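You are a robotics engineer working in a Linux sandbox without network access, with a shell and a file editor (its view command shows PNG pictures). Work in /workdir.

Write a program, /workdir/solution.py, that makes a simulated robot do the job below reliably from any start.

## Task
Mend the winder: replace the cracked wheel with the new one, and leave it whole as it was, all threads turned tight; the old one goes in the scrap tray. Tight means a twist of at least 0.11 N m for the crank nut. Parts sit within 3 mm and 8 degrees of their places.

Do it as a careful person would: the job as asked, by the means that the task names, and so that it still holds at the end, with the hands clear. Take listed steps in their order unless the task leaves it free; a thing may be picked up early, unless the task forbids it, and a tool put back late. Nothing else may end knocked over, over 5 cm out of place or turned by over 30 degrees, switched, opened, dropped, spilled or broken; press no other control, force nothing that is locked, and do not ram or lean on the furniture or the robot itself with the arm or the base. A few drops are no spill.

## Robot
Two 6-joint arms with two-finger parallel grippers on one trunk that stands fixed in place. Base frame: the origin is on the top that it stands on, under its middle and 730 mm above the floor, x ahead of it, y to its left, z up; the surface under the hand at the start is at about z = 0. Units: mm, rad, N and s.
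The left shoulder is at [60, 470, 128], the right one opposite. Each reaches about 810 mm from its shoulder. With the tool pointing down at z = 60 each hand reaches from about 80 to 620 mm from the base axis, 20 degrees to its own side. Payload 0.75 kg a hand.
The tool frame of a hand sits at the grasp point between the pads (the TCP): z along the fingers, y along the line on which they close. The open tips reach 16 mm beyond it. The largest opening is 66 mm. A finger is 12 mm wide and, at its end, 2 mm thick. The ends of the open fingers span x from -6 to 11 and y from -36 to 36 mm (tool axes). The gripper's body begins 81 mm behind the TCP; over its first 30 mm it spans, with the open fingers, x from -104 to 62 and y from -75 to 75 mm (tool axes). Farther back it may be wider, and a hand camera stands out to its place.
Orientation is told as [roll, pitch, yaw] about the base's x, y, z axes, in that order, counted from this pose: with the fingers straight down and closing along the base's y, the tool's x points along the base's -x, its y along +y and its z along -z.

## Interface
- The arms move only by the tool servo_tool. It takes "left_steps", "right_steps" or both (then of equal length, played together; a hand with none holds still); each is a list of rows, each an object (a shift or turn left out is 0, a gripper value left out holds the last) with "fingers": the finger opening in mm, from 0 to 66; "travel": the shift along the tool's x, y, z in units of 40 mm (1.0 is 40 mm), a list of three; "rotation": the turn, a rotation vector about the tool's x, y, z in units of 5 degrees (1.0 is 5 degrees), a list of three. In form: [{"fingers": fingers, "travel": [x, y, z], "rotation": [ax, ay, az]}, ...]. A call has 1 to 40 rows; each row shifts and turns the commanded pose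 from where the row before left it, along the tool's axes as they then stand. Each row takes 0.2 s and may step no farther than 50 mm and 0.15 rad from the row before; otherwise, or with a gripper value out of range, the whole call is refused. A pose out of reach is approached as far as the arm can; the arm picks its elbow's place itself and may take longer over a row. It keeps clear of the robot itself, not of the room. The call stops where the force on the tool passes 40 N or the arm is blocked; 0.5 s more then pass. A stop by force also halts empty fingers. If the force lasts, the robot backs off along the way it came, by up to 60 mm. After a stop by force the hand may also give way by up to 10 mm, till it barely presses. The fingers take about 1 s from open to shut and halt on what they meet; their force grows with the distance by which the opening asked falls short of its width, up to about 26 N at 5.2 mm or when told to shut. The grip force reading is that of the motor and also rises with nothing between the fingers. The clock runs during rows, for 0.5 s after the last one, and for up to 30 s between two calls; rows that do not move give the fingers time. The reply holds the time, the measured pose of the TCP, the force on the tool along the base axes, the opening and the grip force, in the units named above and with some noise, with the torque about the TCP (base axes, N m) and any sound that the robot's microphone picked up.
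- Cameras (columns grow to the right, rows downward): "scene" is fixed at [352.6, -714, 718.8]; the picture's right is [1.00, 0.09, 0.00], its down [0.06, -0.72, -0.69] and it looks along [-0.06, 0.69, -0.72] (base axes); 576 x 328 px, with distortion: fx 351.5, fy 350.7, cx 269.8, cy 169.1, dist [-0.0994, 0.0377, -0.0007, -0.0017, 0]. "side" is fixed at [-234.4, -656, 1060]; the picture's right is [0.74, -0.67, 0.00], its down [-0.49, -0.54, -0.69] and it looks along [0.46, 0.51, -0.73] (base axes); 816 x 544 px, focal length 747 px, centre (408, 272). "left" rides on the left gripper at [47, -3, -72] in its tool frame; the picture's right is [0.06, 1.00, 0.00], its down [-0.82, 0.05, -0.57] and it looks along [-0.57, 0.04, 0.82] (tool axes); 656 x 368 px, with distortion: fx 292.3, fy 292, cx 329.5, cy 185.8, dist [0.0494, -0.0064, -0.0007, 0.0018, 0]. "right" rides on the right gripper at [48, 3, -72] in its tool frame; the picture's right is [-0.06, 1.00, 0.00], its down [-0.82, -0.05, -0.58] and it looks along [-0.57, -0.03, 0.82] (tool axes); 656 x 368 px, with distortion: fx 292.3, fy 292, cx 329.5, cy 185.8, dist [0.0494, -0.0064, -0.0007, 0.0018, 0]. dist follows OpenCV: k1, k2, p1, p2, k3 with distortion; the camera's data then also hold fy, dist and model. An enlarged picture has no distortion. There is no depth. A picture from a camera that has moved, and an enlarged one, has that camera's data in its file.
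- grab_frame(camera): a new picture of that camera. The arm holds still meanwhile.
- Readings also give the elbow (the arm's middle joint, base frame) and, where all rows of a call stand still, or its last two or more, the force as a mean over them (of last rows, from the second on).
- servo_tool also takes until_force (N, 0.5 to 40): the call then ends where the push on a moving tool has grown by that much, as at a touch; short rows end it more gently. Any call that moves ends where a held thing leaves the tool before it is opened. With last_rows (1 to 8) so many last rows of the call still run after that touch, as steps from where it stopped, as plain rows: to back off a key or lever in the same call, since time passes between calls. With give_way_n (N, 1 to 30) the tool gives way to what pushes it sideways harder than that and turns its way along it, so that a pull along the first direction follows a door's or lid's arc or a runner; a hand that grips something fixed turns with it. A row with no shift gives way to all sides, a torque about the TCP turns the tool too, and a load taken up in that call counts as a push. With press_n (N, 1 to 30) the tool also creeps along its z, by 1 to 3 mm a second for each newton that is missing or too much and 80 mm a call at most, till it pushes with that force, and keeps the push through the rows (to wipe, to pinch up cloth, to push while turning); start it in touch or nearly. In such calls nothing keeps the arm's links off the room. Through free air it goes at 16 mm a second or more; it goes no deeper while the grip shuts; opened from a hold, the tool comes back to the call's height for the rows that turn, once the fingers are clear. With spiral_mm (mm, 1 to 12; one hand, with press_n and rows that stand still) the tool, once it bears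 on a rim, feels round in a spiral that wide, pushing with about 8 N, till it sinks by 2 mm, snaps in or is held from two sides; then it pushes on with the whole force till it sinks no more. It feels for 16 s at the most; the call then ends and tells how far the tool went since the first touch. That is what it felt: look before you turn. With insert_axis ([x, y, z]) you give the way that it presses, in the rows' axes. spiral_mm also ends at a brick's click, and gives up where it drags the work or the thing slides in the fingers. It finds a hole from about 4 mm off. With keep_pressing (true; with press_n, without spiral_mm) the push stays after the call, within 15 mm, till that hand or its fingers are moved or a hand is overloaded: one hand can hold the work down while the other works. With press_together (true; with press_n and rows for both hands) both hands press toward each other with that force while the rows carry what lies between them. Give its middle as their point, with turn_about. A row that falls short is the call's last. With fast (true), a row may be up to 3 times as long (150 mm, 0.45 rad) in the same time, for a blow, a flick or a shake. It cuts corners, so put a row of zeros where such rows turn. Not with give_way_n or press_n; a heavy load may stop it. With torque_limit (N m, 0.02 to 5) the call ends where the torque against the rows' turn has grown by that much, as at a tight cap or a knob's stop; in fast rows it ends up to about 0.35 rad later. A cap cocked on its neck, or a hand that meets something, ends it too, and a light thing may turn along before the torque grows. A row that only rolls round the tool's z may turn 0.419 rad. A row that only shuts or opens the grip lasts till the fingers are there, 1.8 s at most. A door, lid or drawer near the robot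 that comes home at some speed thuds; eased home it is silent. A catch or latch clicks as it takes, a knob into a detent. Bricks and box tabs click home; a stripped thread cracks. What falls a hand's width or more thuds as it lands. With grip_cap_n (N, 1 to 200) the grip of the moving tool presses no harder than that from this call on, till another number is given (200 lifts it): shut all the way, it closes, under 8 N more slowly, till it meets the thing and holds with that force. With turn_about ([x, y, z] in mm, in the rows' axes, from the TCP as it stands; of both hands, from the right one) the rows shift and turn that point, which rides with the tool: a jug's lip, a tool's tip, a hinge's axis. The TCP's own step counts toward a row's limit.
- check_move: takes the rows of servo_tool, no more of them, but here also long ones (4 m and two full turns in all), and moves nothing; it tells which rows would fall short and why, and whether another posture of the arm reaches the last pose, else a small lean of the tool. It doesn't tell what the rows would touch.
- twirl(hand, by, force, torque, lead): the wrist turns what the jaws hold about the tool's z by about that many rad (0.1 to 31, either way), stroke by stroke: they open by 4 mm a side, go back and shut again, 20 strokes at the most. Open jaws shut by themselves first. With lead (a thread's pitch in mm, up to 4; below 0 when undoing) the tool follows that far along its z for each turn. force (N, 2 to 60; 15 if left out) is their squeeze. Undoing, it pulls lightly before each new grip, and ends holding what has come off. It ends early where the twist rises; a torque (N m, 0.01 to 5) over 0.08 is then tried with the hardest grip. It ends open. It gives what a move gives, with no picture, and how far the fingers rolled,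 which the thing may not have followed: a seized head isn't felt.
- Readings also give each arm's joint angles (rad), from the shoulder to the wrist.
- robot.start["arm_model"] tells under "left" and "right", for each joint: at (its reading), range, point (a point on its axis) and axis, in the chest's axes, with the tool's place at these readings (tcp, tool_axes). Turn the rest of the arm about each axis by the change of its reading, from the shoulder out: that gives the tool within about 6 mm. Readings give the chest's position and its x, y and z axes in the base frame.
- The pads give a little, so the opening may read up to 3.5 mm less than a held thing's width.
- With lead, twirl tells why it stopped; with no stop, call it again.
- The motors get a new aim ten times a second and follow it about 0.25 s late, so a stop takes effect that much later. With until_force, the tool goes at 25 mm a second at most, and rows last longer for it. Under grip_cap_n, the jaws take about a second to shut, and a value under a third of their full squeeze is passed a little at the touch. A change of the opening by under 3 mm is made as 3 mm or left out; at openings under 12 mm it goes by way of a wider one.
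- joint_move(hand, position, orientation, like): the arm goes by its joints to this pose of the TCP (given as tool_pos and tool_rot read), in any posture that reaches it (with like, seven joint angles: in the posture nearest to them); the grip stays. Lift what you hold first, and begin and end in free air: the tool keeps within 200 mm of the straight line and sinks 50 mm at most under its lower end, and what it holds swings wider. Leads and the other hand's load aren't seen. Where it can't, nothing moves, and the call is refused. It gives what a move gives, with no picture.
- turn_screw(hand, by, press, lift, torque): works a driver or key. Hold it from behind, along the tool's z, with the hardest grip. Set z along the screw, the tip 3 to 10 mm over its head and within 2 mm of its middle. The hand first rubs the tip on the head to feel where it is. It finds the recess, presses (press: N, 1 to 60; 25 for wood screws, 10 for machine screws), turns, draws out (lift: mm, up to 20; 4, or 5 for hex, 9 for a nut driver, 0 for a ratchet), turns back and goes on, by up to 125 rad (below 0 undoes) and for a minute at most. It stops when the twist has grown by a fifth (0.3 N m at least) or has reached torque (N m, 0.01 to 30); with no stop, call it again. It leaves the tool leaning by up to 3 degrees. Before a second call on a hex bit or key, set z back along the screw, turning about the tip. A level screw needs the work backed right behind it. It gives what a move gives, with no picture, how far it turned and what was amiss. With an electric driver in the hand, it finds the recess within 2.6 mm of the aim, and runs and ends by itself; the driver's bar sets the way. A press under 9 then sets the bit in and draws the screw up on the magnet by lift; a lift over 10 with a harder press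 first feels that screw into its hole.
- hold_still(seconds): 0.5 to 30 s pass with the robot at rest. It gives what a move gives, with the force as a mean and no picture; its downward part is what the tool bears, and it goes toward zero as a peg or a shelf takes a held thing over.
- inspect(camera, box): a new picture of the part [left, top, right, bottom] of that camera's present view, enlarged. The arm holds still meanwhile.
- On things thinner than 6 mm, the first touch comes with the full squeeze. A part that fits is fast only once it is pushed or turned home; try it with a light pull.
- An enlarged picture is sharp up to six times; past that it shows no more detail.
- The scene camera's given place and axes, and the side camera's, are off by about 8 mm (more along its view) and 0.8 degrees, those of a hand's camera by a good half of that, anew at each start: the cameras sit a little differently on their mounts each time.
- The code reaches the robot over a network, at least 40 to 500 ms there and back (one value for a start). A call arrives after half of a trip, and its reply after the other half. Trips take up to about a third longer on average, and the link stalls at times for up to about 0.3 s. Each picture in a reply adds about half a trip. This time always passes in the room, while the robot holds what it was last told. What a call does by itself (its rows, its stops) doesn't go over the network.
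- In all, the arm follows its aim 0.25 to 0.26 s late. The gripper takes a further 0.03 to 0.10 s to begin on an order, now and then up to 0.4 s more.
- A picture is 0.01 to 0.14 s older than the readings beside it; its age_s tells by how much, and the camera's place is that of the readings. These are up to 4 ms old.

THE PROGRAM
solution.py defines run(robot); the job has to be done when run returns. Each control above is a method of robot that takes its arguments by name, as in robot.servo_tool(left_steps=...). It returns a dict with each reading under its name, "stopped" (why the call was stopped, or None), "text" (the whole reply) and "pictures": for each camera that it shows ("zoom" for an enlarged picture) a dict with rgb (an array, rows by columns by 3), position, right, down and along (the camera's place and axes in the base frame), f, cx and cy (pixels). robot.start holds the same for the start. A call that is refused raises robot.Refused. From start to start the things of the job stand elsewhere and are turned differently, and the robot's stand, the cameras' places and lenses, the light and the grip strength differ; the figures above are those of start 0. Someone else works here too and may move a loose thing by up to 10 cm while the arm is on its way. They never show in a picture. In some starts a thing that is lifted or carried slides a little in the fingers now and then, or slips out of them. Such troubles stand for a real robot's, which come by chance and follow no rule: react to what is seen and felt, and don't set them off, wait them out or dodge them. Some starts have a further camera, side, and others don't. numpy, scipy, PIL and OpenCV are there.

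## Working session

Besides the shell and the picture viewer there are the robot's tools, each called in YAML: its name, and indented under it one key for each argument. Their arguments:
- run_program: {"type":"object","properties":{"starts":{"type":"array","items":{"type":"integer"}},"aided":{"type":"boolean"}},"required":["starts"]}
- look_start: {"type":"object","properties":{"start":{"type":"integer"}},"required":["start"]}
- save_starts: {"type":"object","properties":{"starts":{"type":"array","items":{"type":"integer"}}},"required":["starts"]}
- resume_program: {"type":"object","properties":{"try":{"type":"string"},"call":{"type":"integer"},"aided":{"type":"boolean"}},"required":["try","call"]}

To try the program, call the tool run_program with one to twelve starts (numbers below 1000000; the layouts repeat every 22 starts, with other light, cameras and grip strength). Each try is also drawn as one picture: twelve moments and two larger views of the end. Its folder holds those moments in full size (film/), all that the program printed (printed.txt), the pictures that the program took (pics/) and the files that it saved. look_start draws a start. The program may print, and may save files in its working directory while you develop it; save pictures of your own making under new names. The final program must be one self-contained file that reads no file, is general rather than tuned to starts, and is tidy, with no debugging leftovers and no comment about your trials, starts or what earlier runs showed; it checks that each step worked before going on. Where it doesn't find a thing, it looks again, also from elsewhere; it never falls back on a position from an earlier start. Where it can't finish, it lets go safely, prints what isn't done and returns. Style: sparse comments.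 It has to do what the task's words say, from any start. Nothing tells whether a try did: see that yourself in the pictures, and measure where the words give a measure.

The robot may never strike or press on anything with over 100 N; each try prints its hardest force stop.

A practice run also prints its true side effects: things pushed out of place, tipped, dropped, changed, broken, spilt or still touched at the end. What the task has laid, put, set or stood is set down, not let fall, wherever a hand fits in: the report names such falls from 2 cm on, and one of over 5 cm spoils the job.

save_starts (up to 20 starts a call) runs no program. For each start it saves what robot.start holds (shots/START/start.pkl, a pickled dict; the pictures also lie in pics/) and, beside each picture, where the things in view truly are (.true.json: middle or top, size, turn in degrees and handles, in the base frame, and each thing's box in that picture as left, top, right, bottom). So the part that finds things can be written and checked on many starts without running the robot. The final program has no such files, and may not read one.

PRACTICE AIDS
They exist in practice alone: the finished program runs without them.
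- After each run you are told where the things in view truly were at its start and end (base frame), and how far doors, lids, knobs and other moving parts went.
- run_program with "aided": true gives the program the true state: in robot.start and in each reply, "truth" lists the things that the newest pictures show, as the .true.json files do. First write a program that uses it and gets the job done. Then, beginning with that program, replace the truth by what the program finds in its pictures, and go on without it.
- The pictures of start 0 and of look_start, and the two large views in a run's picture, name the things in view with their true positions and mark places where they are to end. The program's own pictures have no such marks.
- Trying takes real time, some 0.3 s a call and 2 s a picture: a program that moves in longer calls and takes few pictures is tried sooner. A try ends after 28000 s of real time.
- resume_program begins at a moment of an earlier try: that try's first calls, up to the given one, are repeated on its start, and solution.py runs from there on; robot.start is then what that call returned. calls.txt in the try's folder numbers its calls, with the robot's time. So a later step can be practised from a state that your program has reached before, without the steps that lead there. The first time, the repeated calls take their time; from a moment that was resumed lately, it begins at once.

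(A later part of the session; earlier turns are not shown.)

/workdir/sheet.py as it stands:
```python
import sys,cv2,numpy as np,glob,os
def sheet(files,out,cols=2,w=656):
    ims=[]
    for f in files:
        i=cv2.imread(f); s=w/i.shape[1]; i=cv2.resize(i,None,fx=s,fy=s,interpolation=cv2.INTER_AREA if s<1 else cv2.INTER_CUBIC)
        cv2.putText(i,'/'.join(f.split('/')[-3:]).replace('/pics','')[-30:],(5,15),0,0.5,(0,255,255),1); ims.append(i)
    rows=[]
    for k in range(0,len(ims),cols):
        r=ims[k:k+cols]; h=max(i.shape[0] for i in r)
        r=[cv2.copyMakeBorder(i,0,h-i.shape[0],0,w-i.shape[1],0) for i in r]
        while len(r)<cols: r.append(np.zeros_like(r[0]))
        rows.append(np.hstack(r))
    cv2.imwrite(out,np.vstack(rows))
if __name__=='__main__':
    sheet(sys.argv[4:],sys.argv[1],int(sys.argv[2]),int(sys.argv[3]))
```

```bash
cd /workdir; cat $(ls -d runs/* | tail -1)/printed.txt | cut -c1-400
```

```text
want [ 300. -330.  260.] 7
2.0 [302.5, -329.9, 261.7] [0.004, 0.005, -0.003] [2.3, 1.1, 1.3] [0.01, -0.05, -0.07] 66.0 None [0.52, -0.255, 0.0, 1.733, 0.005, 1.667, 0.524]
    > right joints allow a turn about the tool's z of: [2.443, -3.491]
['stopped', 'text', 'clock', 'left_tool_pos', 'left_tool_rot', 'left_force', 'left_torque', 'left_finger_gap', 'left_grasp_force', 'left_joint angles', 'left_elbow', 'right_tool_pos', 'right_tool_rot', 'right_force', 'right_torque', 'right_finger_gap', 'right_grasp_force', 'right_joint angles', 'right_elbow', "right joints allow a turn about the tool's z of", 'chest position', 'chest axes', 'truth
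want [330. -30. 330.] 7
3.7 [330.7, 23.0, 294.2] [0.005, -0.354, 0.002] [-0.4, 3.6, -0.8] [-0.03, 0.03, -0.01] 66.0 None [1.148, 0.716, 0.0, 0.267, -0.356, 1.99, 0.977]
    > left hand out of reach, approached as far as the arm can: row 5 (row 5: the arm is stretched; short by 18.0 mm and 0.07 rad)
    > left joints allow a turn about the tool's z of: [4.014, -2.094]
5.4 [330.9, 23.0, 294.5] [0.005, -0.356, 0.004] [-1.5, 3.3, -1.0] [-0.04, 0.02, 0.03] 66.0 None [1.148, 0.717, 0.0, 0.264, -0.358, 1.991, 0.977]
want [372. -10. 200.] 5
6.4 [332.2, 18.6, 284.5] [0.005, -0.33, -0.007] [0.4, -0.6, 0.6] [0.04, 0.02, 0.03] 66.0 None [1.14, 0.737, 0.0, 0.258, -0.328, 1.988, 0.974]
    > left hand out of reach, approached as far as the arm can: row 1 (row 1: the arm is stretched; short by 11.0 mm and 0.035 rad)
    > left joints allow a turn about the tool's z of: [4.014, -2.094]
8.1 [332.7, 18.0, 282.6] [0.009, -0.33, -0.01] [1.0, -1.2, 1.2] [0.02, 0.0, 0.04] 66.0 None [1.14, 0.737, 0.0, 0.265, -0.328, 1.983, 0.974]
want [250. 150. 130.] 9
10.7 [248.3, 150.6, 128.2] [0.001, 0.005, 0.0] [1.6, -3.3, 0.1] [0.03, -0.03, 0.04] 66.0 None [1.037, 0.093, 0.0, 1.796, 0.005, 1.26, 1.033]
    > left joints allow a turn about the tool's z of: [4.014, -1.92]
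12.3 [247.9, 151.1, 127.9] [0.001, 0.005, 0.0] [1.0, -2.6, 0.4] [0.03, 0.0, 0.02] 66.0 None [1.035, 0.089, 0.0, 1.799, 0.005, 1.258, 1.033]
axis 0 1
13.2 [247.9, 151.1, 127.8] [0.001, 0.005, 0.0] [1.6, -3.2, -0.2] [0.02, 0.02, 0.03] 66.0 None [1.035, 0.089, 0.0, 1.799, 0.005, 1.257, 1.033]
    > left joints allow a turn about the tool's z of: [4.014, -1.92]
14.1 [247.9, 151.0, 128.6] [0.0, 0.005, 0.0] [2.4, -2.8, 0.5] [-0.01, -0.03, 0.03] 66.0 None [1.035, 0.087, 0.0, 1.799, 0.005, 1.257, 1.033]
    > left joints allow a turn about the tool's z of: [4.014, -1.92]
15.1 [247.5, 151.9, 128.3] [0.0, 0.005, 0.0] [2.8, -2.9, 0.1] [0.07, 0.01, -0.07] 66.0 None [1.035, 0.086, 0.0, 1.803, 0.005, 1.257, 1.033]
    > left joints allow a turn about the tool's z of: [4.014, -1.92]
15.9 [246.0, 152.1, 129.5] [-0.002, 0.005, 0.0] [2.6, -2.1, -0.1] [0.01, 0.0, -0.03] 66.0 None [1.038, 0.082, 0.0, 1.806, 0.005, 1.257, 1.037]
    > left joints allow a turn about the tool's z of: [4.014, -1.92]
16.8 [244.1, 151.9, 129.3] [0.0, 0.005, 0.0] [2.3, -2.5, -0.3] [0.0, 0.02, -0.07] 66.0 None [1.044, 0.079, 0.0, 1.81, 0.005, 1.257, 1.04]
    > left joints allow a turn about the tool's z of: [4.014, -1.92]
axis 0 -1
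17.9 [243.9, 152.1, 128.9] [0.0, 0.005, 0.0] [1.9, -2.2, 0.9] [0.0, -0.04, -0.01] 66.0 None [1.044, 0.079, 0.0, 1.812, 0.005, 1.255, 1.04]
    > left joints allow a turn about the tool's z of: [4.014, -1.92]
18.8 [243.9, 152.1, 128.9] [0.0, 0.005, 0.0] [0.1, -0.1, -0.1] [-0.02, -0.03, 0.02] 66.0 None [1.044, 0.079, 0.0, 1.812, 0.005, 1.255, 1.04]
    > left joints allow a turn about the tool's z of: [4.014, -1.92]
19.7 [245.0, 152.7, 129.1] [0.0, 0.005, 0.0] [-0.1, -0.7, -0.1] [0.0, -0.03, 0.04] 66.0 None [1.04, 0.079, 0.0, 1.812, 0.005, 1.255, 1.037]
    > left joints allow a turn about the tool's z of: [4.014, -1.92]
20.6 [246.1, 153.4, 129.0] [0.0, 0.005, 0.0] [-1.5, 2.3, -1.4] [0.03, 0.0, 0.01] 66.0 None [1.037, 0.079, 0.0, 1.81, 0.005, 1.255, 1.033]
    > left joints allow a turn about the tool's z of: [4.014, -1.92]
21.4 [248.2, 153.2, 130.0] [-0.003, 0.003, -0.002] [-1.6, 2.3, -1.1] [-0.03, -0.04, 0.05] 66.0 None [1.031, 0.079, 0.0, 1.806, 0.005, 1.257, 1.028]
    > left joints allow a turn about the tool's z of: [4.014, -1.92]
axis 1 1
22.3 [250.1, 154.3, 130.1] [-0.003, 0.003, 0.0] [-0.3, 0.3, 0.2] [0.02, 0.0, 0.03] 66.0 None [1.026, 0.079, 0.0, 1.805, 0.005, 1.257, 1.023]
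    > left joints allow a turn about the tool's z of: [4.014, -1.92]
23.2 [250.2, 154.4, 130.1] [-0.003, 0.003, 0.0] [0.7, -1.4, 0.5] [0.01, 0.01, 0.02] 66.0 None [1.025, 0.079, 0.0, 1.805, 0.005, 1.257, 1.023]
    > left joints allow a turn about the tool's z of: [4.014, -1.92]
24.1 [251.8, 155.5, 129.4] [-0.002, 0.003, 0.0] [1.2, -3.4, 0.8] [0.06, -0.02, 0.05] 66.0 None [1.019, 0.079, 0.0, 1.808, 0.005, 1.255, 1.018]
    > left joints allow a turn about the tool's z of: [4.014, -1.92]
24.9 [251.9, 158.3, 128.3] [0.002, 0.007, 0.0] [1.8, -3.1, 0.8] [0.08, -0.01, 0.01] 66.0 None [1.016, 0.077, 0.0, 1.815, 0.005, 1.255, 1.014]
    > left joints allow a turn about the tool's z of: [4.014, -1.92]
25.8 [252.1, 159.7, 129.0] [0.0, 0.005, 0.0] [2.0, -3.0, 0.5] [0.03, -0.02, 0.01] 66.0 None [1.014, 0.072, 0.0, 1.819, 0.005, 1.255, 1.012]
    > left joints allow a turn about the tool's z of: [4.014, -1.92]
axis 1 -1
26.7 [251.6, 160.3, 128.9] [0.002, 0.007, 0.0] [0.3, -0.3, -0.4] [0.03, -0.03, -0.02] 66.0 None [1.014, 0.07, 0.0, 1.822, 0.005, 1.255, 1.012]
    > left joints allow a turn about the tool's z of: [4.014, -1.92]
27.6 [251.6, 160.3, 129.0] [0.0, 0.007, 0.0] [1.2, 2.0, -0.7] [-0.02, 0.01, -0.01] 66.0 None [1.014, 0.07, 0.0, 1.822, 0.005, 1.255, 1.012]
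    > left joints allow a turn about the tool's z of: [4.014, -1.92]
28.6 [251.2, 160.0, 129.1] [0.0, 0.007, 0.0] [-1.9, 1.8, -1.8] [-0.06, -0.03, 0.0] 66.0 None [1.014, 0.07, 0.0, 1.82, 0.005, 1.255, 1.012]
    > left joints allow a turn about the tool's z of: [4.014, -1.92]
29.4 [252.0, 158.1, 130.8] [-0.004, 0.003, 0.0] [-1.0, 2.8, -1.4] [0.01, -0.07, -0.04] 66.0 None [1.016, 0.072, 0.0, 1.812, 0.005, 1.258, 1.014]
    > left joints allow a turn about the tool's z of: [4.014, -1.92]
30.3 [252.1, 155.9, 130.8] [-0.004, 0.003, 0.0] [-0.9, 3.1, -1.0] [-0.04, -0.05, -0.04] 66.0 None [1.019, 0.077, 0.0, 1.806, 0.007, 1.258, 1.016]
    > left joints allow a turn about the tool's z of: [4.014, -1.92]
axis 2 1
31.2 [252.0, 155.5, 129.5] [-0.002, 0.005, 0.0] [-1.1, 2.9, 0.7] [0.06, -0.03, -0.07] 66.0 None [1.019, 0.08, 0.0, 1.805, 0.007, 1.258, 1.018]
    > left joints allow a turn about the tool's z of: [4.014, -1.92]
32.1 [252.9, 153.9, 129.3] [-0.007, 0.002, 0.0] [0.1, 0.5, 0.3] [0.02, -0.01, -0.01] 66.0 None [1.019, 0.082, 0.0, 1.805, 0.007, 1.25, 1.018]
    > left joints allow a turn about the tool's z of: [4.014, -1.92]
32.9 [253.4, 152.6, 128.7] [-0.012, -0.002, 0.0] [-0.6, 0.4, 0.5] [0.05, 0.01, -0.04] 66.0 None [1.019, 0.084, 0.0, 1.805, 0.007, 1.244, 1.018]
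    > left joints allow a turn about the tool's z of: [4.014, -1.92]
33.9 [254.0, 151.9, 128.3] [-0.016, -0.004, 0.0] [0.7, 0.3, 1.4] [0.03, -0.03, -0.06] 66.0 None [1.021, 0.086, 0.0, 1.805, 0.007, 1.237, 1.018]
    > left joints allow a turn about the tool's z of: [4.014, -1.92]
34.7 [254.5, 151.0, 126.3] [-0.016, -0.004, 0.0] [0.8, 0.2, 1.9] [0.07, 0.03, -0.04] 66.0 None [1.021, 0.089, 0.0, 1.806, 0.007, 1.23, 1.018]
    > left joints allow a turn about the tool's z of: [4.014, -1.92]
axis 2 -1
35.6 [254.2, 151.5, 126.0] [-0.014, -0.002, 0.0] [1.4, 0.0, 1.2] [-0.04, -0.02, -0.05] 66.0 None [1.021, 0.089, 0.0, 1.806, 0.007, 1.232, 1.018]
    > left joints allow a turn about the tool's z of: [4.014, -1.92]
36.5 [253.2, 152.4, 125.9] [-0.009, 0.0, 0.0] [1.1, 0.0, -0.8] [-0.04, -0.02, -0.04] 66.0 None [1.021, 0.089, 0.0, 1.806, 0.007, 1.239, 1.019]
    > left joints allow a turn about the tool's z of: [4.014, -1.92]
37.4 [252.3, 153.4, 125.8] [-0.003, 0.004, 0.0] [-0.9, 0.8, -1.5] [-0.01, -0.02, -0.05] 66.0 None [1.021, 0.089, 0.0, 1.806, 0.007, 1.244, 1.019]
    > left joints allow a turn about the tool's z of: [4.014, -1.92]
38.3 [251.4, 154.5, 125.8] [0.002, 0.007, 0.0] [0.1, 1.0, -2.4] [-0.03, -0.05, 0.0] 66.0 None [1.021, 0.089, 0.0, 1.806, 0.007, 1.251, 1.019]
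    > left joints allow a turn about the tool's z of: [4.014, -1.92]
39.2 [251.2, 154.9, 126.7] [0.005, 0.011, 0.0] [-0.7, 0.8, -1.2] [0.01, -0.04, -0.04] 66.0 None [1.023, 0.089, 0.0, 1.805, 0.007, 1.258, 1.019]
    > left joints allow a turn about the tool's z of: [4.014, -1.92]
want [250. 150. 200.] 3
40.5 [250.7, 150.2, 195.6] [0.004, 0.005, 0.005] [0.4, 0.2, -1.8] [-0.01, 0.03, -0.01] 66.0 None [1.031, 0.052, 0.0, 1.616, 0.003, 1.48, 1.035]
    > left joints allow a turn about the tool's z of: [4.014, -1.92]
42.1 [250.7, 150.0, 197.0] [0.004, 0.005, 0.005] [1.2, -0.1, -2.3] [-0.05, 0.0, -0.03] 66.0 None [1.031, 0.051, 0.0, 1.613, 0.003, 1.484, 1.035]
want [250. 150. 130.] 3
43.4 [251.8, 147.2, 142.6] [-0.026, -0.014, 0.003] [0.5, -0.4, 1.9] [0.0, 0.04, 0.0] 66.0 None [1.033, 0.072, 0.0, 1.773, 0.002, 1.271, 1.035]
    > left joints allow a turn about the tool's z of: [4.014, -1.92]
45.1 [251.8, 147.6, 141.6] [-0.026, -0.014, 0.003] [0.4, -0.4, 1.3] [0.02, 0.04, 0.0] 66.0 None [1.033, 0.072, 0.0, 1.775, 0.002, 1.267, 1.035]
want [250. 150. 200.] 8
47.3 [248.4, 151.9, 187.7] [0.028, 0.01, 0.002] [0.1, 0.9, -2.1] [-0.03, -0.02, 0.02] 66.0 None [1.038, 0.063, 0.0, 1.63, -0.003, 1.48, 1.038]
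    > left joints allow a turn about the tool's z of: [4.014, -1.92]
49.0 [248.5, 151.9, 188.4] [0.028, 0.01, 0.0] [-0.5, -0.4, -1.7] [-0.04, -0.02, 0.07] 66.0 None [1.038, 0.061, 0.0, 1.628, -0.003, 1.482, 1.038]
```

```bash
mkdir -p /workdir/dev; cd /workdir; cat > dev/base0.py <<'E'
import numpy as np, cv2, pickle
from scipy.spatial.transform import Rotation as Rot
DOWN=np.diag([-1.,1,-1])
def rotvec(v): return cv2.Rodrigues(np.asarray(v,float))[0]
def logrot(R): return Rot.from_matrix(R).as_rotvec()
def pose(R=np.eye(3),p=(0,0,0)):
    T=np.eye(4);T[:3,:3]=R;T[:3,3]=p;return T
def inv(T): return pose(T[:3,:3].T,-T[:3,:3].T@T[:3,3])
def rpy(a): return Rot.from_euler('xyz',a).as_matrix()@DOWN
J=[0,1,3,4,5,6]
class Arm:
    def __init__(s,robot,name):
        s.robot=robot;s.name=name
        st=robot.start;m=st['arm_model'][name]
        C=pose(np.array(st['chest axes']).T,st['chest position'])
        s.q0=np.array(m['at'])[J];s.pt=np.array(m['point'])[J]@C[:3,:3].T+C[:3,3]
        s.ax=np.array(m['axis'])[J]@C[:3,:3].T;s.ax/=np.linalg.norm(s.ax,axis=1)[:,None]
        s.T0=C@pose(Rot.from_matrix(np.array(m['tool_axes']).T).as_matrix(),m['tcp'])
        s.lim=np.array(m['range'])[J]
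        s.log=[]
        s.read(st);s.cmd=s.T.copy()
    def fk(s,q,jac=False):
        T=np.eye(4);A=[];P=[]
        for a,p,d in zip(s.ax,s.pt,q-s.q0):
            A.append(T[:3,:3]@a);P.append(T[:3,:3]@p+T[:3,3])
            R=rotvec(a*d);T=T@pose(R,p-R@p)
        T=T@s.T0
        if jac: return T,np.vstack([np.cross(A,T[:3,3]-np.array(P)).T,np.array(A).T])
        return T
    def ik(s,T,q):
        q=q.copy();w=np.array([1,1,1,200,200,200.])
        for i in range(40):
            F,Jm=s.fk(q,True)
            e=np.r_[T[:3,3]-F[:3,3],logrot(T[:3,:3]@F[:3,:3].T)]*w
            if np.abs(e).max()<1e-3:break
            Jm=Jm*w[:,None]
            d=np.linalg.solve(Jm.T@Jm+1*np.eye(6),Jm.T@e)
            q+=d*min(1,0.3/np.abs(d).max())
        return q
    def read(s,r):
        n=s.name;s.r=r
        s.T=pose(rpy(r[n+'_tool_rot']),r[n+'_tool_pos'])
        s.qr=np.array(r[n+'_joint angles'])[J]
        s.q=s.ik(s.T,s.qr)
    def rows(s,Ts,fingers=None):
        rows=[]
        for T in Ts:
            D=inv(s.cmd)@T
            row={'travel':(D[:3,3]/40).tolist(),'rotation':(np.degrees(logrot(D[:3,:3]))/5).tolist()}
            if fingers is not None: row['fingers']=fingers
            rows.append(row);s.cmd=T.copy()
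        return rows
    def play(s,Ts,fingers=None,tag='',**k):
        r=s.robot.servo_tool(**{s.name+'_steps':s.rows(Ts,fingers)},**k)
        s.read(r);s.note(tag)
        for l in r['text'].split('\n'):
            if not l.startswith(('left_','right_','chest','clock','left joints','right joints')): print('    >',l)
        return r
    def note(s,tag):
        s.log.append(dict(tag=tag,cmd=s.cmd.copy(),qc=s.ik(s.cmd,s.q),T=s.T,q=s.q,qr=s.qr,t=s.r['clock'],f=s.r[s.name+'_force'],m=s.r[s.name+'_torque'],gap=s.r[s.name+'_finger_gap']))
    def line(s,T,step=25,fingers=None,**k):
        a=s.cmd;rv=logrot(a[:3,:3].T@T[:3,:3]);d=T[:3,3]-a[:3,3]
        n=int(max(np.linalg.norm(d)/step,np.linalg.norm(rv)/0.12))+1
        return s.play([pose(a[:3,:3]@rotvec(rv*t),a[:3,3]+d*t) for t in np.arange(1,n+1)/n],fingers,**k)
    def jm(s,p,o):
        r=s.robot.joint_move(hand=s.name,position=list(map(float,p)),orientation=list(map(float,o)))
        s.read(r);s.cmd=pose(rpy(o),p);s.note('jm');return r
E
cat > dev/e1.py <<'E'
def run(robot):
    L=Arm(robot,'left');R=Arm(robot,'right')
    print(L.q-L.qr)
    R.line(pose(DOWN,[300,-330,260]))
    r=L.jm([330,130,200],[0,0,0]); print(r['text'][:400])
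    q=L.ik(L.cmd,L.q)
    for j in range(6):
        seq=list(np.arange(1,7))+list(np.arange(5,-7,-1))+list(np.arange(-5,1))
        for k in seq:
            d=np.zeros(6);d[j]=k*0.005
            L.play([L.fk(q+d)],tag=f'j{j}')
    pickle.dump(L.log,open('log.pkl','wb'))
E
cat dev/base0.py dev/e1.py > solution.py
```

```text
(no output)
```

run_program:
  starts: [4,5,6]
  aided: true

```text
start 4: the program ran to its end; ended at 135 s after 146 calls; force stops 0; side effects: none; picture: runs/005_start4/film.png
truly, at the start (base frame, mm): new wheel middle [317.0, 324.0, 27.0], turned 179.0 degrees; crank middle [372.0, 162.0, 84.0], turned 90.0 degrees; crank nut middle [372.0, 140.0, 76.0], turned -90.0 degrees; cracked wheel middle [372.0, 140.0, 49.0], turned -90.0 degrees; scrap tray top [372.0, -160.0, 12.0], turned -90.0 degrees; winder base middle [372.0, 90.0, 87.0], turned -90.0 degrees; scrap tray middle [372.0, -160.0, 23.0], turned -90.0 degrees; parts board middle [372.0, 90.0, 4.0], turned -90.0 degrees; winder leaflet middle [604.0, 120.0, 133.0], turned -88.0 degrees
truly, at the end (base frame, mm): new wheel middle [317.0, 324.0, 27.0], turned 179.0 degrees; crank middle [372.0, 162.0, 84.0], turned 90.0 degrees; crank nut middle [372.0, 140.0, 76.0], turned -90.0 degrees; cracked wheel middle [372.0, 140.0, 49.0], turned -90.0 degrees; scrap tray top [372.0, -160.0, 12.0], turned -90.0 degrees; winder base middle [372.0, 90.0, 87.0], turned -90.0 degrees; parts board middle [372.0, 90.0, 4.0], turned -90.0 degrees; winder leaflet middle [604.0, 120.0, 133.0], turned -88.0 degrees; thread reel middle [277.0, -490.0, 21.0], turned -90.0 degrees; scrap tray middle [372.0, -160.0, 23.0], turned -90.0 degrees
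[-0.00110282 -0.0008826   0.00030673 -0.00071156  0.00086629 -0.00076238]
clock: 4.3
left_tool_pos: [326.9, 133.2, 192.6]
left_tool_rot: [0.021, 0.016, -0.007]
left_force: [-1.9, 2.5, -1.1]
left_torque: [0.04, 0.01, -0.03]
left_finger_gap: 66.0
left_grasp_force: 0.1
left_joint angles: [0.901, 0.262, 0.0, 1.342, 0.0, 1.564, 0.892]
left_elbow: [144.0, 364.1, 401.9]
right_tool_pos: [298.7, -328.6, 260.1]
right_tool_rot: [0.009, 0.0, -0.004]
right_force: [2.3, 1.7, 1.5]
rig

start 5: the program ran to its end; ended at 145 s after 146 calls; force stops 0; side effects: none; picture: runs/005_start5/film.png
truly, at the start (base frame, mm): new wheel middle [301.0, 231.0, 27.0], turned -156.0 degrees; crank middle [322.0, 62.0, 84.0], turned 90.0 degrees; crank nut middle [322.0, 40.0, 76.0], turned -90.0 degrees; cracked wheel middle [322.0, 40.0, 49.0], turned -90.0 degrees; scrap tray top [322.0, -260.0, 12.0], turned -90.0 degrees; winder base middle [322.0, -10.0, 87.0], turned -90.0 degrees; parts board middle [322.0, -10.0, 4.0], turned -90.0 degrees; scrap tray middle [322.0, -260.0, 23.0], turned -90.0 degrees; winder leaflet middle [555.0, 5.0, 133.0], turned -90.0 degrees
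truly, at the end (base frame, mm): new wheel middle [301.0, 231.0, 27.0], turned -156.0 degrees; crank middle [322.0, 62.0, 84.0], turned 90.0 degrees; crank nut middle [322.0, 40.0, 76.0], turned -90.0 degrees; cracked wheel middle [322.0, 40.0, 49.0], turned -90.0 degrees; scrap tray top [322.0, -260.0, 12.0], turned -90.0 degrees; winder base middle [322.0, -10.0, 87.0], turned -90.0 degrees; parts board middle [322.0, -10.0, 4.0], turned -90.0 degrees; scrap tray middle [322.0, -260.0, 23.0], turned -90.0 degrees; winder leaflet middle [555.0, 5.0, 133.0], turned -90.0 degrees; thread reel middle [227.0, -590.0, 21.0], turned -90.0 degrees
[ 3.05149641e-04 -6.97347584e-05 -1.36906856e-03 -6.36796464e-04
 -5.21996934e-04 -6.14749684e-04]
clock: 4.0
left_tool_pos: [329.4, 128.6, 191.5]
left_tool_rot: [0.02, 0.012, 0.002]
left_force: [1.3, -2.6, 0.0]
left_torque: [0.0, 0.02, 0.03]
left_finger_gap: 65.9
left_grasp_force: 0.1
left_joint angles: [0.904, 0.278, 0.0, 1.323, -0.002, 1.564, 0.904]
left_elbow: [146.0, 360.2, 400.0]
right_tool_pos: [300.9, -328.1, 259.2]
right_tool_rot: [0.009, 0.009, -0.002]
right_force: [1.3, 1.7, 1.8]
rig

start 6: the program ran to its end; ended at 118 s after 146 calls; force stops 0; side effects: none; picture: runs/005_start6/film.png
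truly, at the start (base frame, mm): new wheel middle [267.0, 213.0, 27.0], turned 151.0 degrees; crank middle [322.0, 62.0, 84.0], turned 90.0 degrees; crank nut middle [322.0, 40.0, 76.0], turned -90.0 degrees; cracked wheel middle [322.0, 40.0, 49.0], turned -90.0 degrees; scrap tray top [322.0, -260.0, 12.0], turned -90.0 degrees; winder base middle [322.0, -10.0, 87.0], turned -90.0 degrees; parts board middle [322.0, -10.0, 4.0], turned -90.0 degrees; winder leaflet middle [570.0, -9.0, 133.0], turned -86.0 degrees; scrap tray middle [322.0, -260.0, 23.0], turned -90.0 degrees
truly, at the end (base frame, mm): new wheel middle [267.0, 213.0, 27.0], turned 151.0 degrees; crank middle [322.0, 62.0, 84.0], turned 90.0 degrees; crank nut middle [322.0, 40.0, 76.0], turned -90.0 degrees; cracked wheel middle [322.0, 40.0, 49.0], turned -90.0 degrees; scrap tray top [322.0, -260.0, 12.0], turned -90.0 degrees; winder base middle [322.0, -10.0, 87.0], turned -90.0 degrees; parts board middle [322.0, -10.0, 4.0], turned -90.0 degrees; scrap tray middle [322.0, -260.0, 23.0], turned -90.0 degrees; winder leaflet middle [570.0, -9.0, 133.0], turned -86.0 degrees; thread reel middle [227.0, -590.0, 21.0], turned -90.0 degrees
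[-1.45063530e-03 -4.29557544e-04  3.82005681e-04 -5.37506982e-04
 -1.66584925e-03  2.80361270e-05]
clock: 3.5
left_tool_pos: [329.9, 130.4, 197.8]
left_tool_rot: [0.007, 0.005, -0.004]
left_force: [0.2, -0.3, 1.1]
left_torque: [0.06, 0.0, -0.05]
left_finger_gap: 66.0
left_grasp_force: 0.0
left_joint angles: [0.899, 0.264, 0.0, 1.323, 0.002, 1.564, 0.895]
left_elbow: [144.1, 363.9, 401.9]
right_tool_pos: [299.7, -327.6, 259.8]
right_tool_rot: [0.007, 0.007, 0.002]
right_force: [2.1, 2.0, 0.9]
ri
```

```bash
cd /workdir; ls runs runs/*start4; python3 -c "import matplotlib; print(matplotlib.__version__)"
```

```text
runs:
003_start0
004_start0
005_start4
005_start5
005_start6

runs/005_start4:
calls.txt
film
film.png
log.pkl
pics
printed.txt
solution.pyTraceback (most recent call last):
  File "<string>", line 1, in <module>
    import matplotlib; print(matplotlib.__version__)
    ^^^^^^^^^^^^^^^^^
ModuleNotFoundError: No module named 'matplotlib'
```

```bash
cd /workdir; python3 -c "
import pickle,numpy as np
np.set_printoptions(precision=1,suppress=True,linewidth=220)
for s in (4,5,6):
    L=pickle.load(open(f'runs/005_start{s}/log.pkl','rb'))
    print('start',s,'jm lag',(L[0]['qc']-L[0]['q'])*1e3)
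    q=L[0]['qc']
    for j in range(6):
        E=[l for l in L if l['tag']==f'j{j}']
        if j==0 and s==4: print('cmd ',np.array([(l['qc'][j]-q[j])*1e3 for l in E]))
        print(j,'lag',np.array([(l['qc'][j]-l['q'][j])*1e3 for l in E]).round().astype(int))
"
```

```text
start 4 jm lag [ -1.3  -3.6 -19.7   0.7  -3.1   5.8]
cmd  [  5.  10.  15.  20.  25.  30.  25.  20.  15.  10.   5.   0.  -5. -10. -15. -20. -25. -30. -25. -20. -15. -10.  -5.  -0.]
0 lag [ 4  8  5  6  8  7  2 -3 -3 -3 -7 -4 -3 -3 -3 -2 -4 -4  2  6  7  6  8  5]
1 lag [ -6  -6  -2  -2   1  -4 -10 -15 -20 -25 -29 -28 -30 -26 -24 -28 -31 -28 -24 -18 -13  -7  -3   0]
2 lag [-11  -8  -8  -8  -8  -8 -14 -17 -21 -18 -18 -19 -18 -21 -19 -17 -18 -20 -17 -13  -8  -6  -8  -5]
3 lag [ 3  2  4  6  1  6  1 -2 -5 -2 -4 -4 -4 -4 -3 -4 -6 -2  3  6  2  6  3  8]
4 lag [ 7  1  6  6  5 10  0  1  2  2 -2 -4  1 -4 -6 -6 -1 -2  3  3  9  1  1  6]
5 lag [ 3  7 12  8 13  4  0 -2 -5 -3 -1 -1  1 -4 -4 -1  1 -1  5  1  6  5  9  9]
start 5 jm lag [ -4.4 -20.    0.6   2.9  -3.7  -6.3]
0 lag [ 1  6  6  7  5  6  0 -2 -2 -6 -4 -4 -4 -4 -3  0 -3 -3  3  8  6  7  8  8]
1 lag [-11  -6  -2  -1  -4  -4  -9 -14 -18 -25 -23 -29 -25 -26 -28 -22 -25 -28 -23 -19 -13  -8  -6  -2]
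2 lag [ -7  -1  -8  -5  -8  -5 -12 -11 -15 -16 -14 -18 -15 -12 -15 -19 -16 -18 -14  -8 -11  -6 -13  -7]
3 lag [ 5  2  5  4  3  2  1 -4 -3 -8  1 -4 -1 -4 -9 -1 -6  0  2  4  6  4  4  5]
4 lag [ 7 -1  4  0  5 10  5  0 -1 -4 -5 -4 -7 -6 -7 -8 -8 -4  2  6  2  6 10  8]
5 lag [  5   3   3   8  10   7  -1  -6  -6  -7  -2  -5  -6  -3  -6  -6 -10  -1   4   5  10   8  11  10]
start 6 jm lag [ 0.2 -5.  -0.2  0.5 -3.5  4.2]
0 lag [ 6  5  5  6  6  6  0 -4 -5 -5 -5 -4 -3 -4 -2 -3 -5 -3  3  8  8  9  9 11]
1 lag [ -7  -3  -1  -3  -4  -5 -10 -16 -20 -25 -27 -32 -28 -30 -29 -29 -27 -27 -22 -17 -12  -7  -5  -3]
2 lag [ -8 -10  -9  -7  -4  -9 -15 -18 -19 -19 -22 -18 -21 -22 -22 -20 -19 -22 -15 -10  -4  -8  -5 -12]
3 lag [ 4  2  7  6  3  2 -4 -1 -6 -3 -4 -7 -3 -7 -4 -4 -8 -4  2  0  5  4  1  6]
4 lag [ 3  3  8  0  5  7  2 -1 -6 -3 -9 -5  1 -4 -6 -3 -9 -1  2  7  0  2  8  2]
5 lag [  6   8   9   8   9  12   6   1   0  -5 -10  -4  -9   0  -5  -7  -7  -9  -4   1   6   6  11  12]
```

```bash
cd /workdir; cat > dev/e2.py <<'E'
def run(robot):
    L=Arm(robot,'left');R=Arm(robot,'right')
    T={t['name']:t for t in robot.start['truth'] if 'centre' in t}
    A=np.array(T['cracked wheel']['centre'])*[1,1,0];N=np.array(T['new wheel']['centre'])*[1,1,0]
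    R.line(pose(DOWN,[300,-330,260]))
    shots=[]
    def shot(tag,box=None):
        r=robot.grab_frame(camera='left') if box is None else robot.inspect(camera='left',box=box)
        p=list(r['pictures'].values())[0]
        shots.append(dict(tag=tag,pic=p,T=L.T.copy(),q=L.q.copy(),cmd=L.cmd.copy(),gap=L.r['left_finger_gap']))
    def at(p,o,**k): L.line(pose(rpy(o),p),**k)
    at(A+[0,0,230],[0,0,0]);shot('high')
    for y in (1.5,0.75,0,-0.75,-1.5,-2.3,-3.1):
        at(A+[0,0,200],[0,0,y]);shot(f'yaw{y}')
    at(A+[0,0,150],[0,0,-1.57]);shot('low-90');shot('zlow-90',[178,0,478,170])
    at(A+[0,0,200],[0,0,-1.57]);at(A+[0,0,200],[0,0,0])
    at(A+[0,0,150],[0,0,0]);shot('low0');shot('zlow0',[178,0,478,170])
    at(A+[0,0,200],[0,0,0]);at(A+[0,0,200],[0,0,1.57])
    at(A+[0,22,150],[0,0,1.57]);shot('low90');shot('zlow90',[178,0,478,170])
    at(A+[0,0,220],[0,0,1.57]);at(A+[-140,0,220],[0,0,0])
    at(A+[-110,0,95],[0,-0.9,0]);shot('side');shot('zside',[178,0,478,170])
    at(A+[-140,-50,140],[0,-0.6,0]);shot('side2');
    at(A+[-140,0,220],[0,0,0])
    at(N+[0,0,120],[0,0,0]);shot('nw');shot('znw',[178,0,478,170])
    at(N+[0,0,120],[0,0,1.5]);shot('znw2',[178,0,478,170])
    at(N+[-60,0,90],[0,-0.6,0]);shot('znw3',[178,0,478,170])
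    at(N+[-150,-50,120],[0,0,0])
    for g in (66,40,26,10,0):
        L.play([L.cmd]*5,fingers=g);shot(f'g{g}');shot(f'zg{g}',[200,90,460,236])
    pickle.dump(shots,open('shots.pkl','wb'))
E
cat dev/base0.py dev/e2.py > solution.py
```

```text
(no output)
```

run_program:
  starts: [4]
  aided: true

```text
start 4: the program ran to its end; ended at 77 s after 61 calls; force stops 0; side effects: none; picture: runs/006_start4/film.png
truly, at the start (base frame, mm): new wheel middle [317.0, 324.0, 27.0], turned 179.0 degrees; crank middle [372.0, 162.0, 84.0], turned 90.0 degrees; crank nut middle [372.0, 140.0, 76.0], turned -90.0 degrees; cracked wheel middle [372.0, 140.0, 49.0], turned -90.0 degrees; scrap tray top [372.0, -160.0, 12.0], turned -90.0 degrees; winder base middle [372.0, 90.0, 87.0], turned -90.0 degrees; scrap tray middle [372.0, -160.0, 23.0], turned -90.0 degrees; parts board middle [372.0, 90.0, 4.0], turned -90.0 degrees; winder leaflet middle [604.0, 120.0, 133.0], turned -88.0 degrees
truly, at the end (base frame, mm): new wheel middle [317.0, 324.0, 27.0], turned 179.0 degrees; crank middle [372.0, 162.0, 84.0], turned 90.0 degrees; crank nut middle [372.0, 140.0, 76.0], turned -90.0 degrees; cracked wheel middle [372.0, 140.0, 49.0], turned -90.0 degrees; scrap tray top [372.0, -160.0, 12.0], turned -90.0 degrees; thread reel middle [277.0, -490.0, 21.0], turned -90.0 degrees; scrap tray middle [372.0, -160.0, 23.0], turned -90.0 degrees; winder base middle [372.0, 90.0, 87.0], turned -90.0 degrees; parts board middle [372.0, 90.0, 4.0], turned -90.0 degrees
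    > left hand out of reach, approached as far as the arm can: row 6 (row 6: the arm would meet the robot's body; short by 9.0 mm and 0.07 rad)
```

```bash
cd /workdir; d=$(ls -d runs/* | tail -1); ls $d/pics | grep png | tr '\n' ' '; python3 sheet.py pics/a.png 3 600 $(ls $d/pics/*.png | grep -v /000_ | head -18)
```

```text
000_left.png 000_right.png 000_scene.png 000_side.png 004_left.png 006_left.png 009_left.png 011_left.png 013_left.png 016_left.png 018_left.png 021_left.png 023_left.png 024_zoom.png 029_left.png 031_zoom.png 036_left.png 037_zoom.png 042_left.png 043_zoom.png 045_left.png 049_left.png 050_zoom.png 053_zoom.png 055_zoom.png 059_left.png 060_zoom.png 062_left.png 063_zoom.png 066_left.png 067_zoom.png 069_left.png 070_zoom.png 072_left.png 074_zoom.png 
```

View /workdir/pics/a.png

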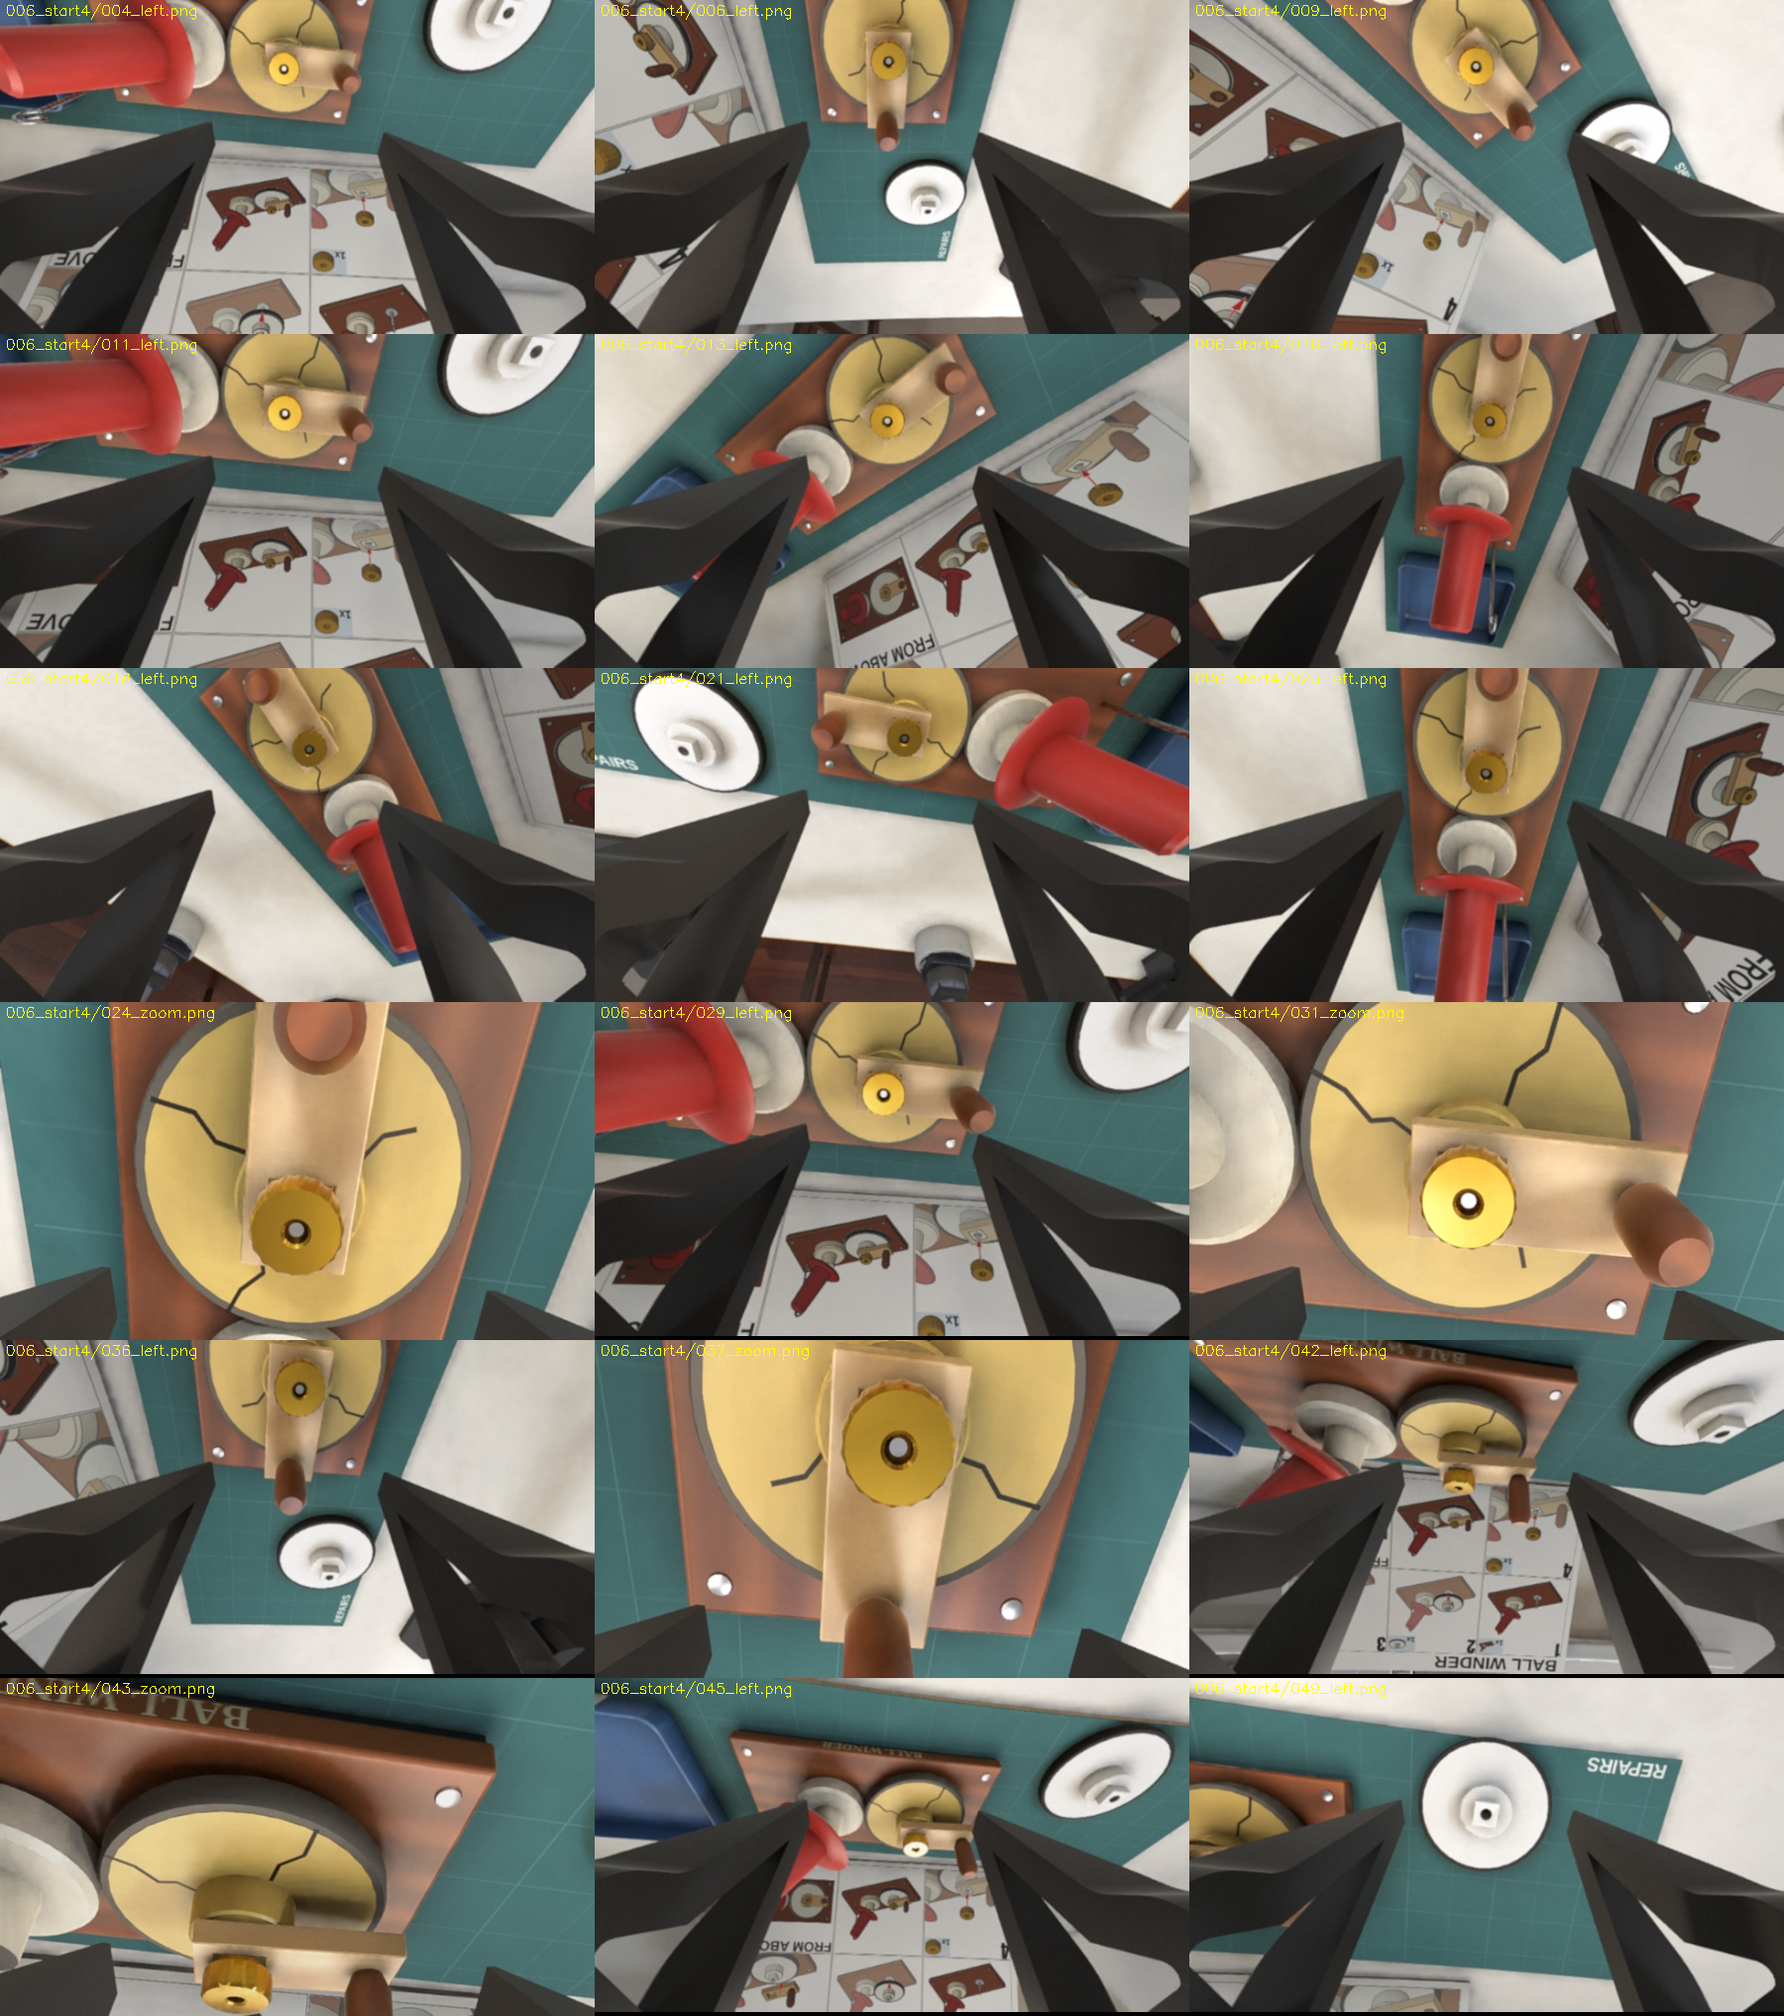

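```bash
cd /workdir; d=runs/006_start4/pics; python3 sheet.py pics/a.png 3 656 $d/050_zoom.png $d/053_zoom.png $d/055_zoom.png $d/059_left.png $d/066_left.png $d/072_left.png $d/060_zoom.png $d/067_zoom.png $d/074_zoom.png
```

```text
(no output)
```

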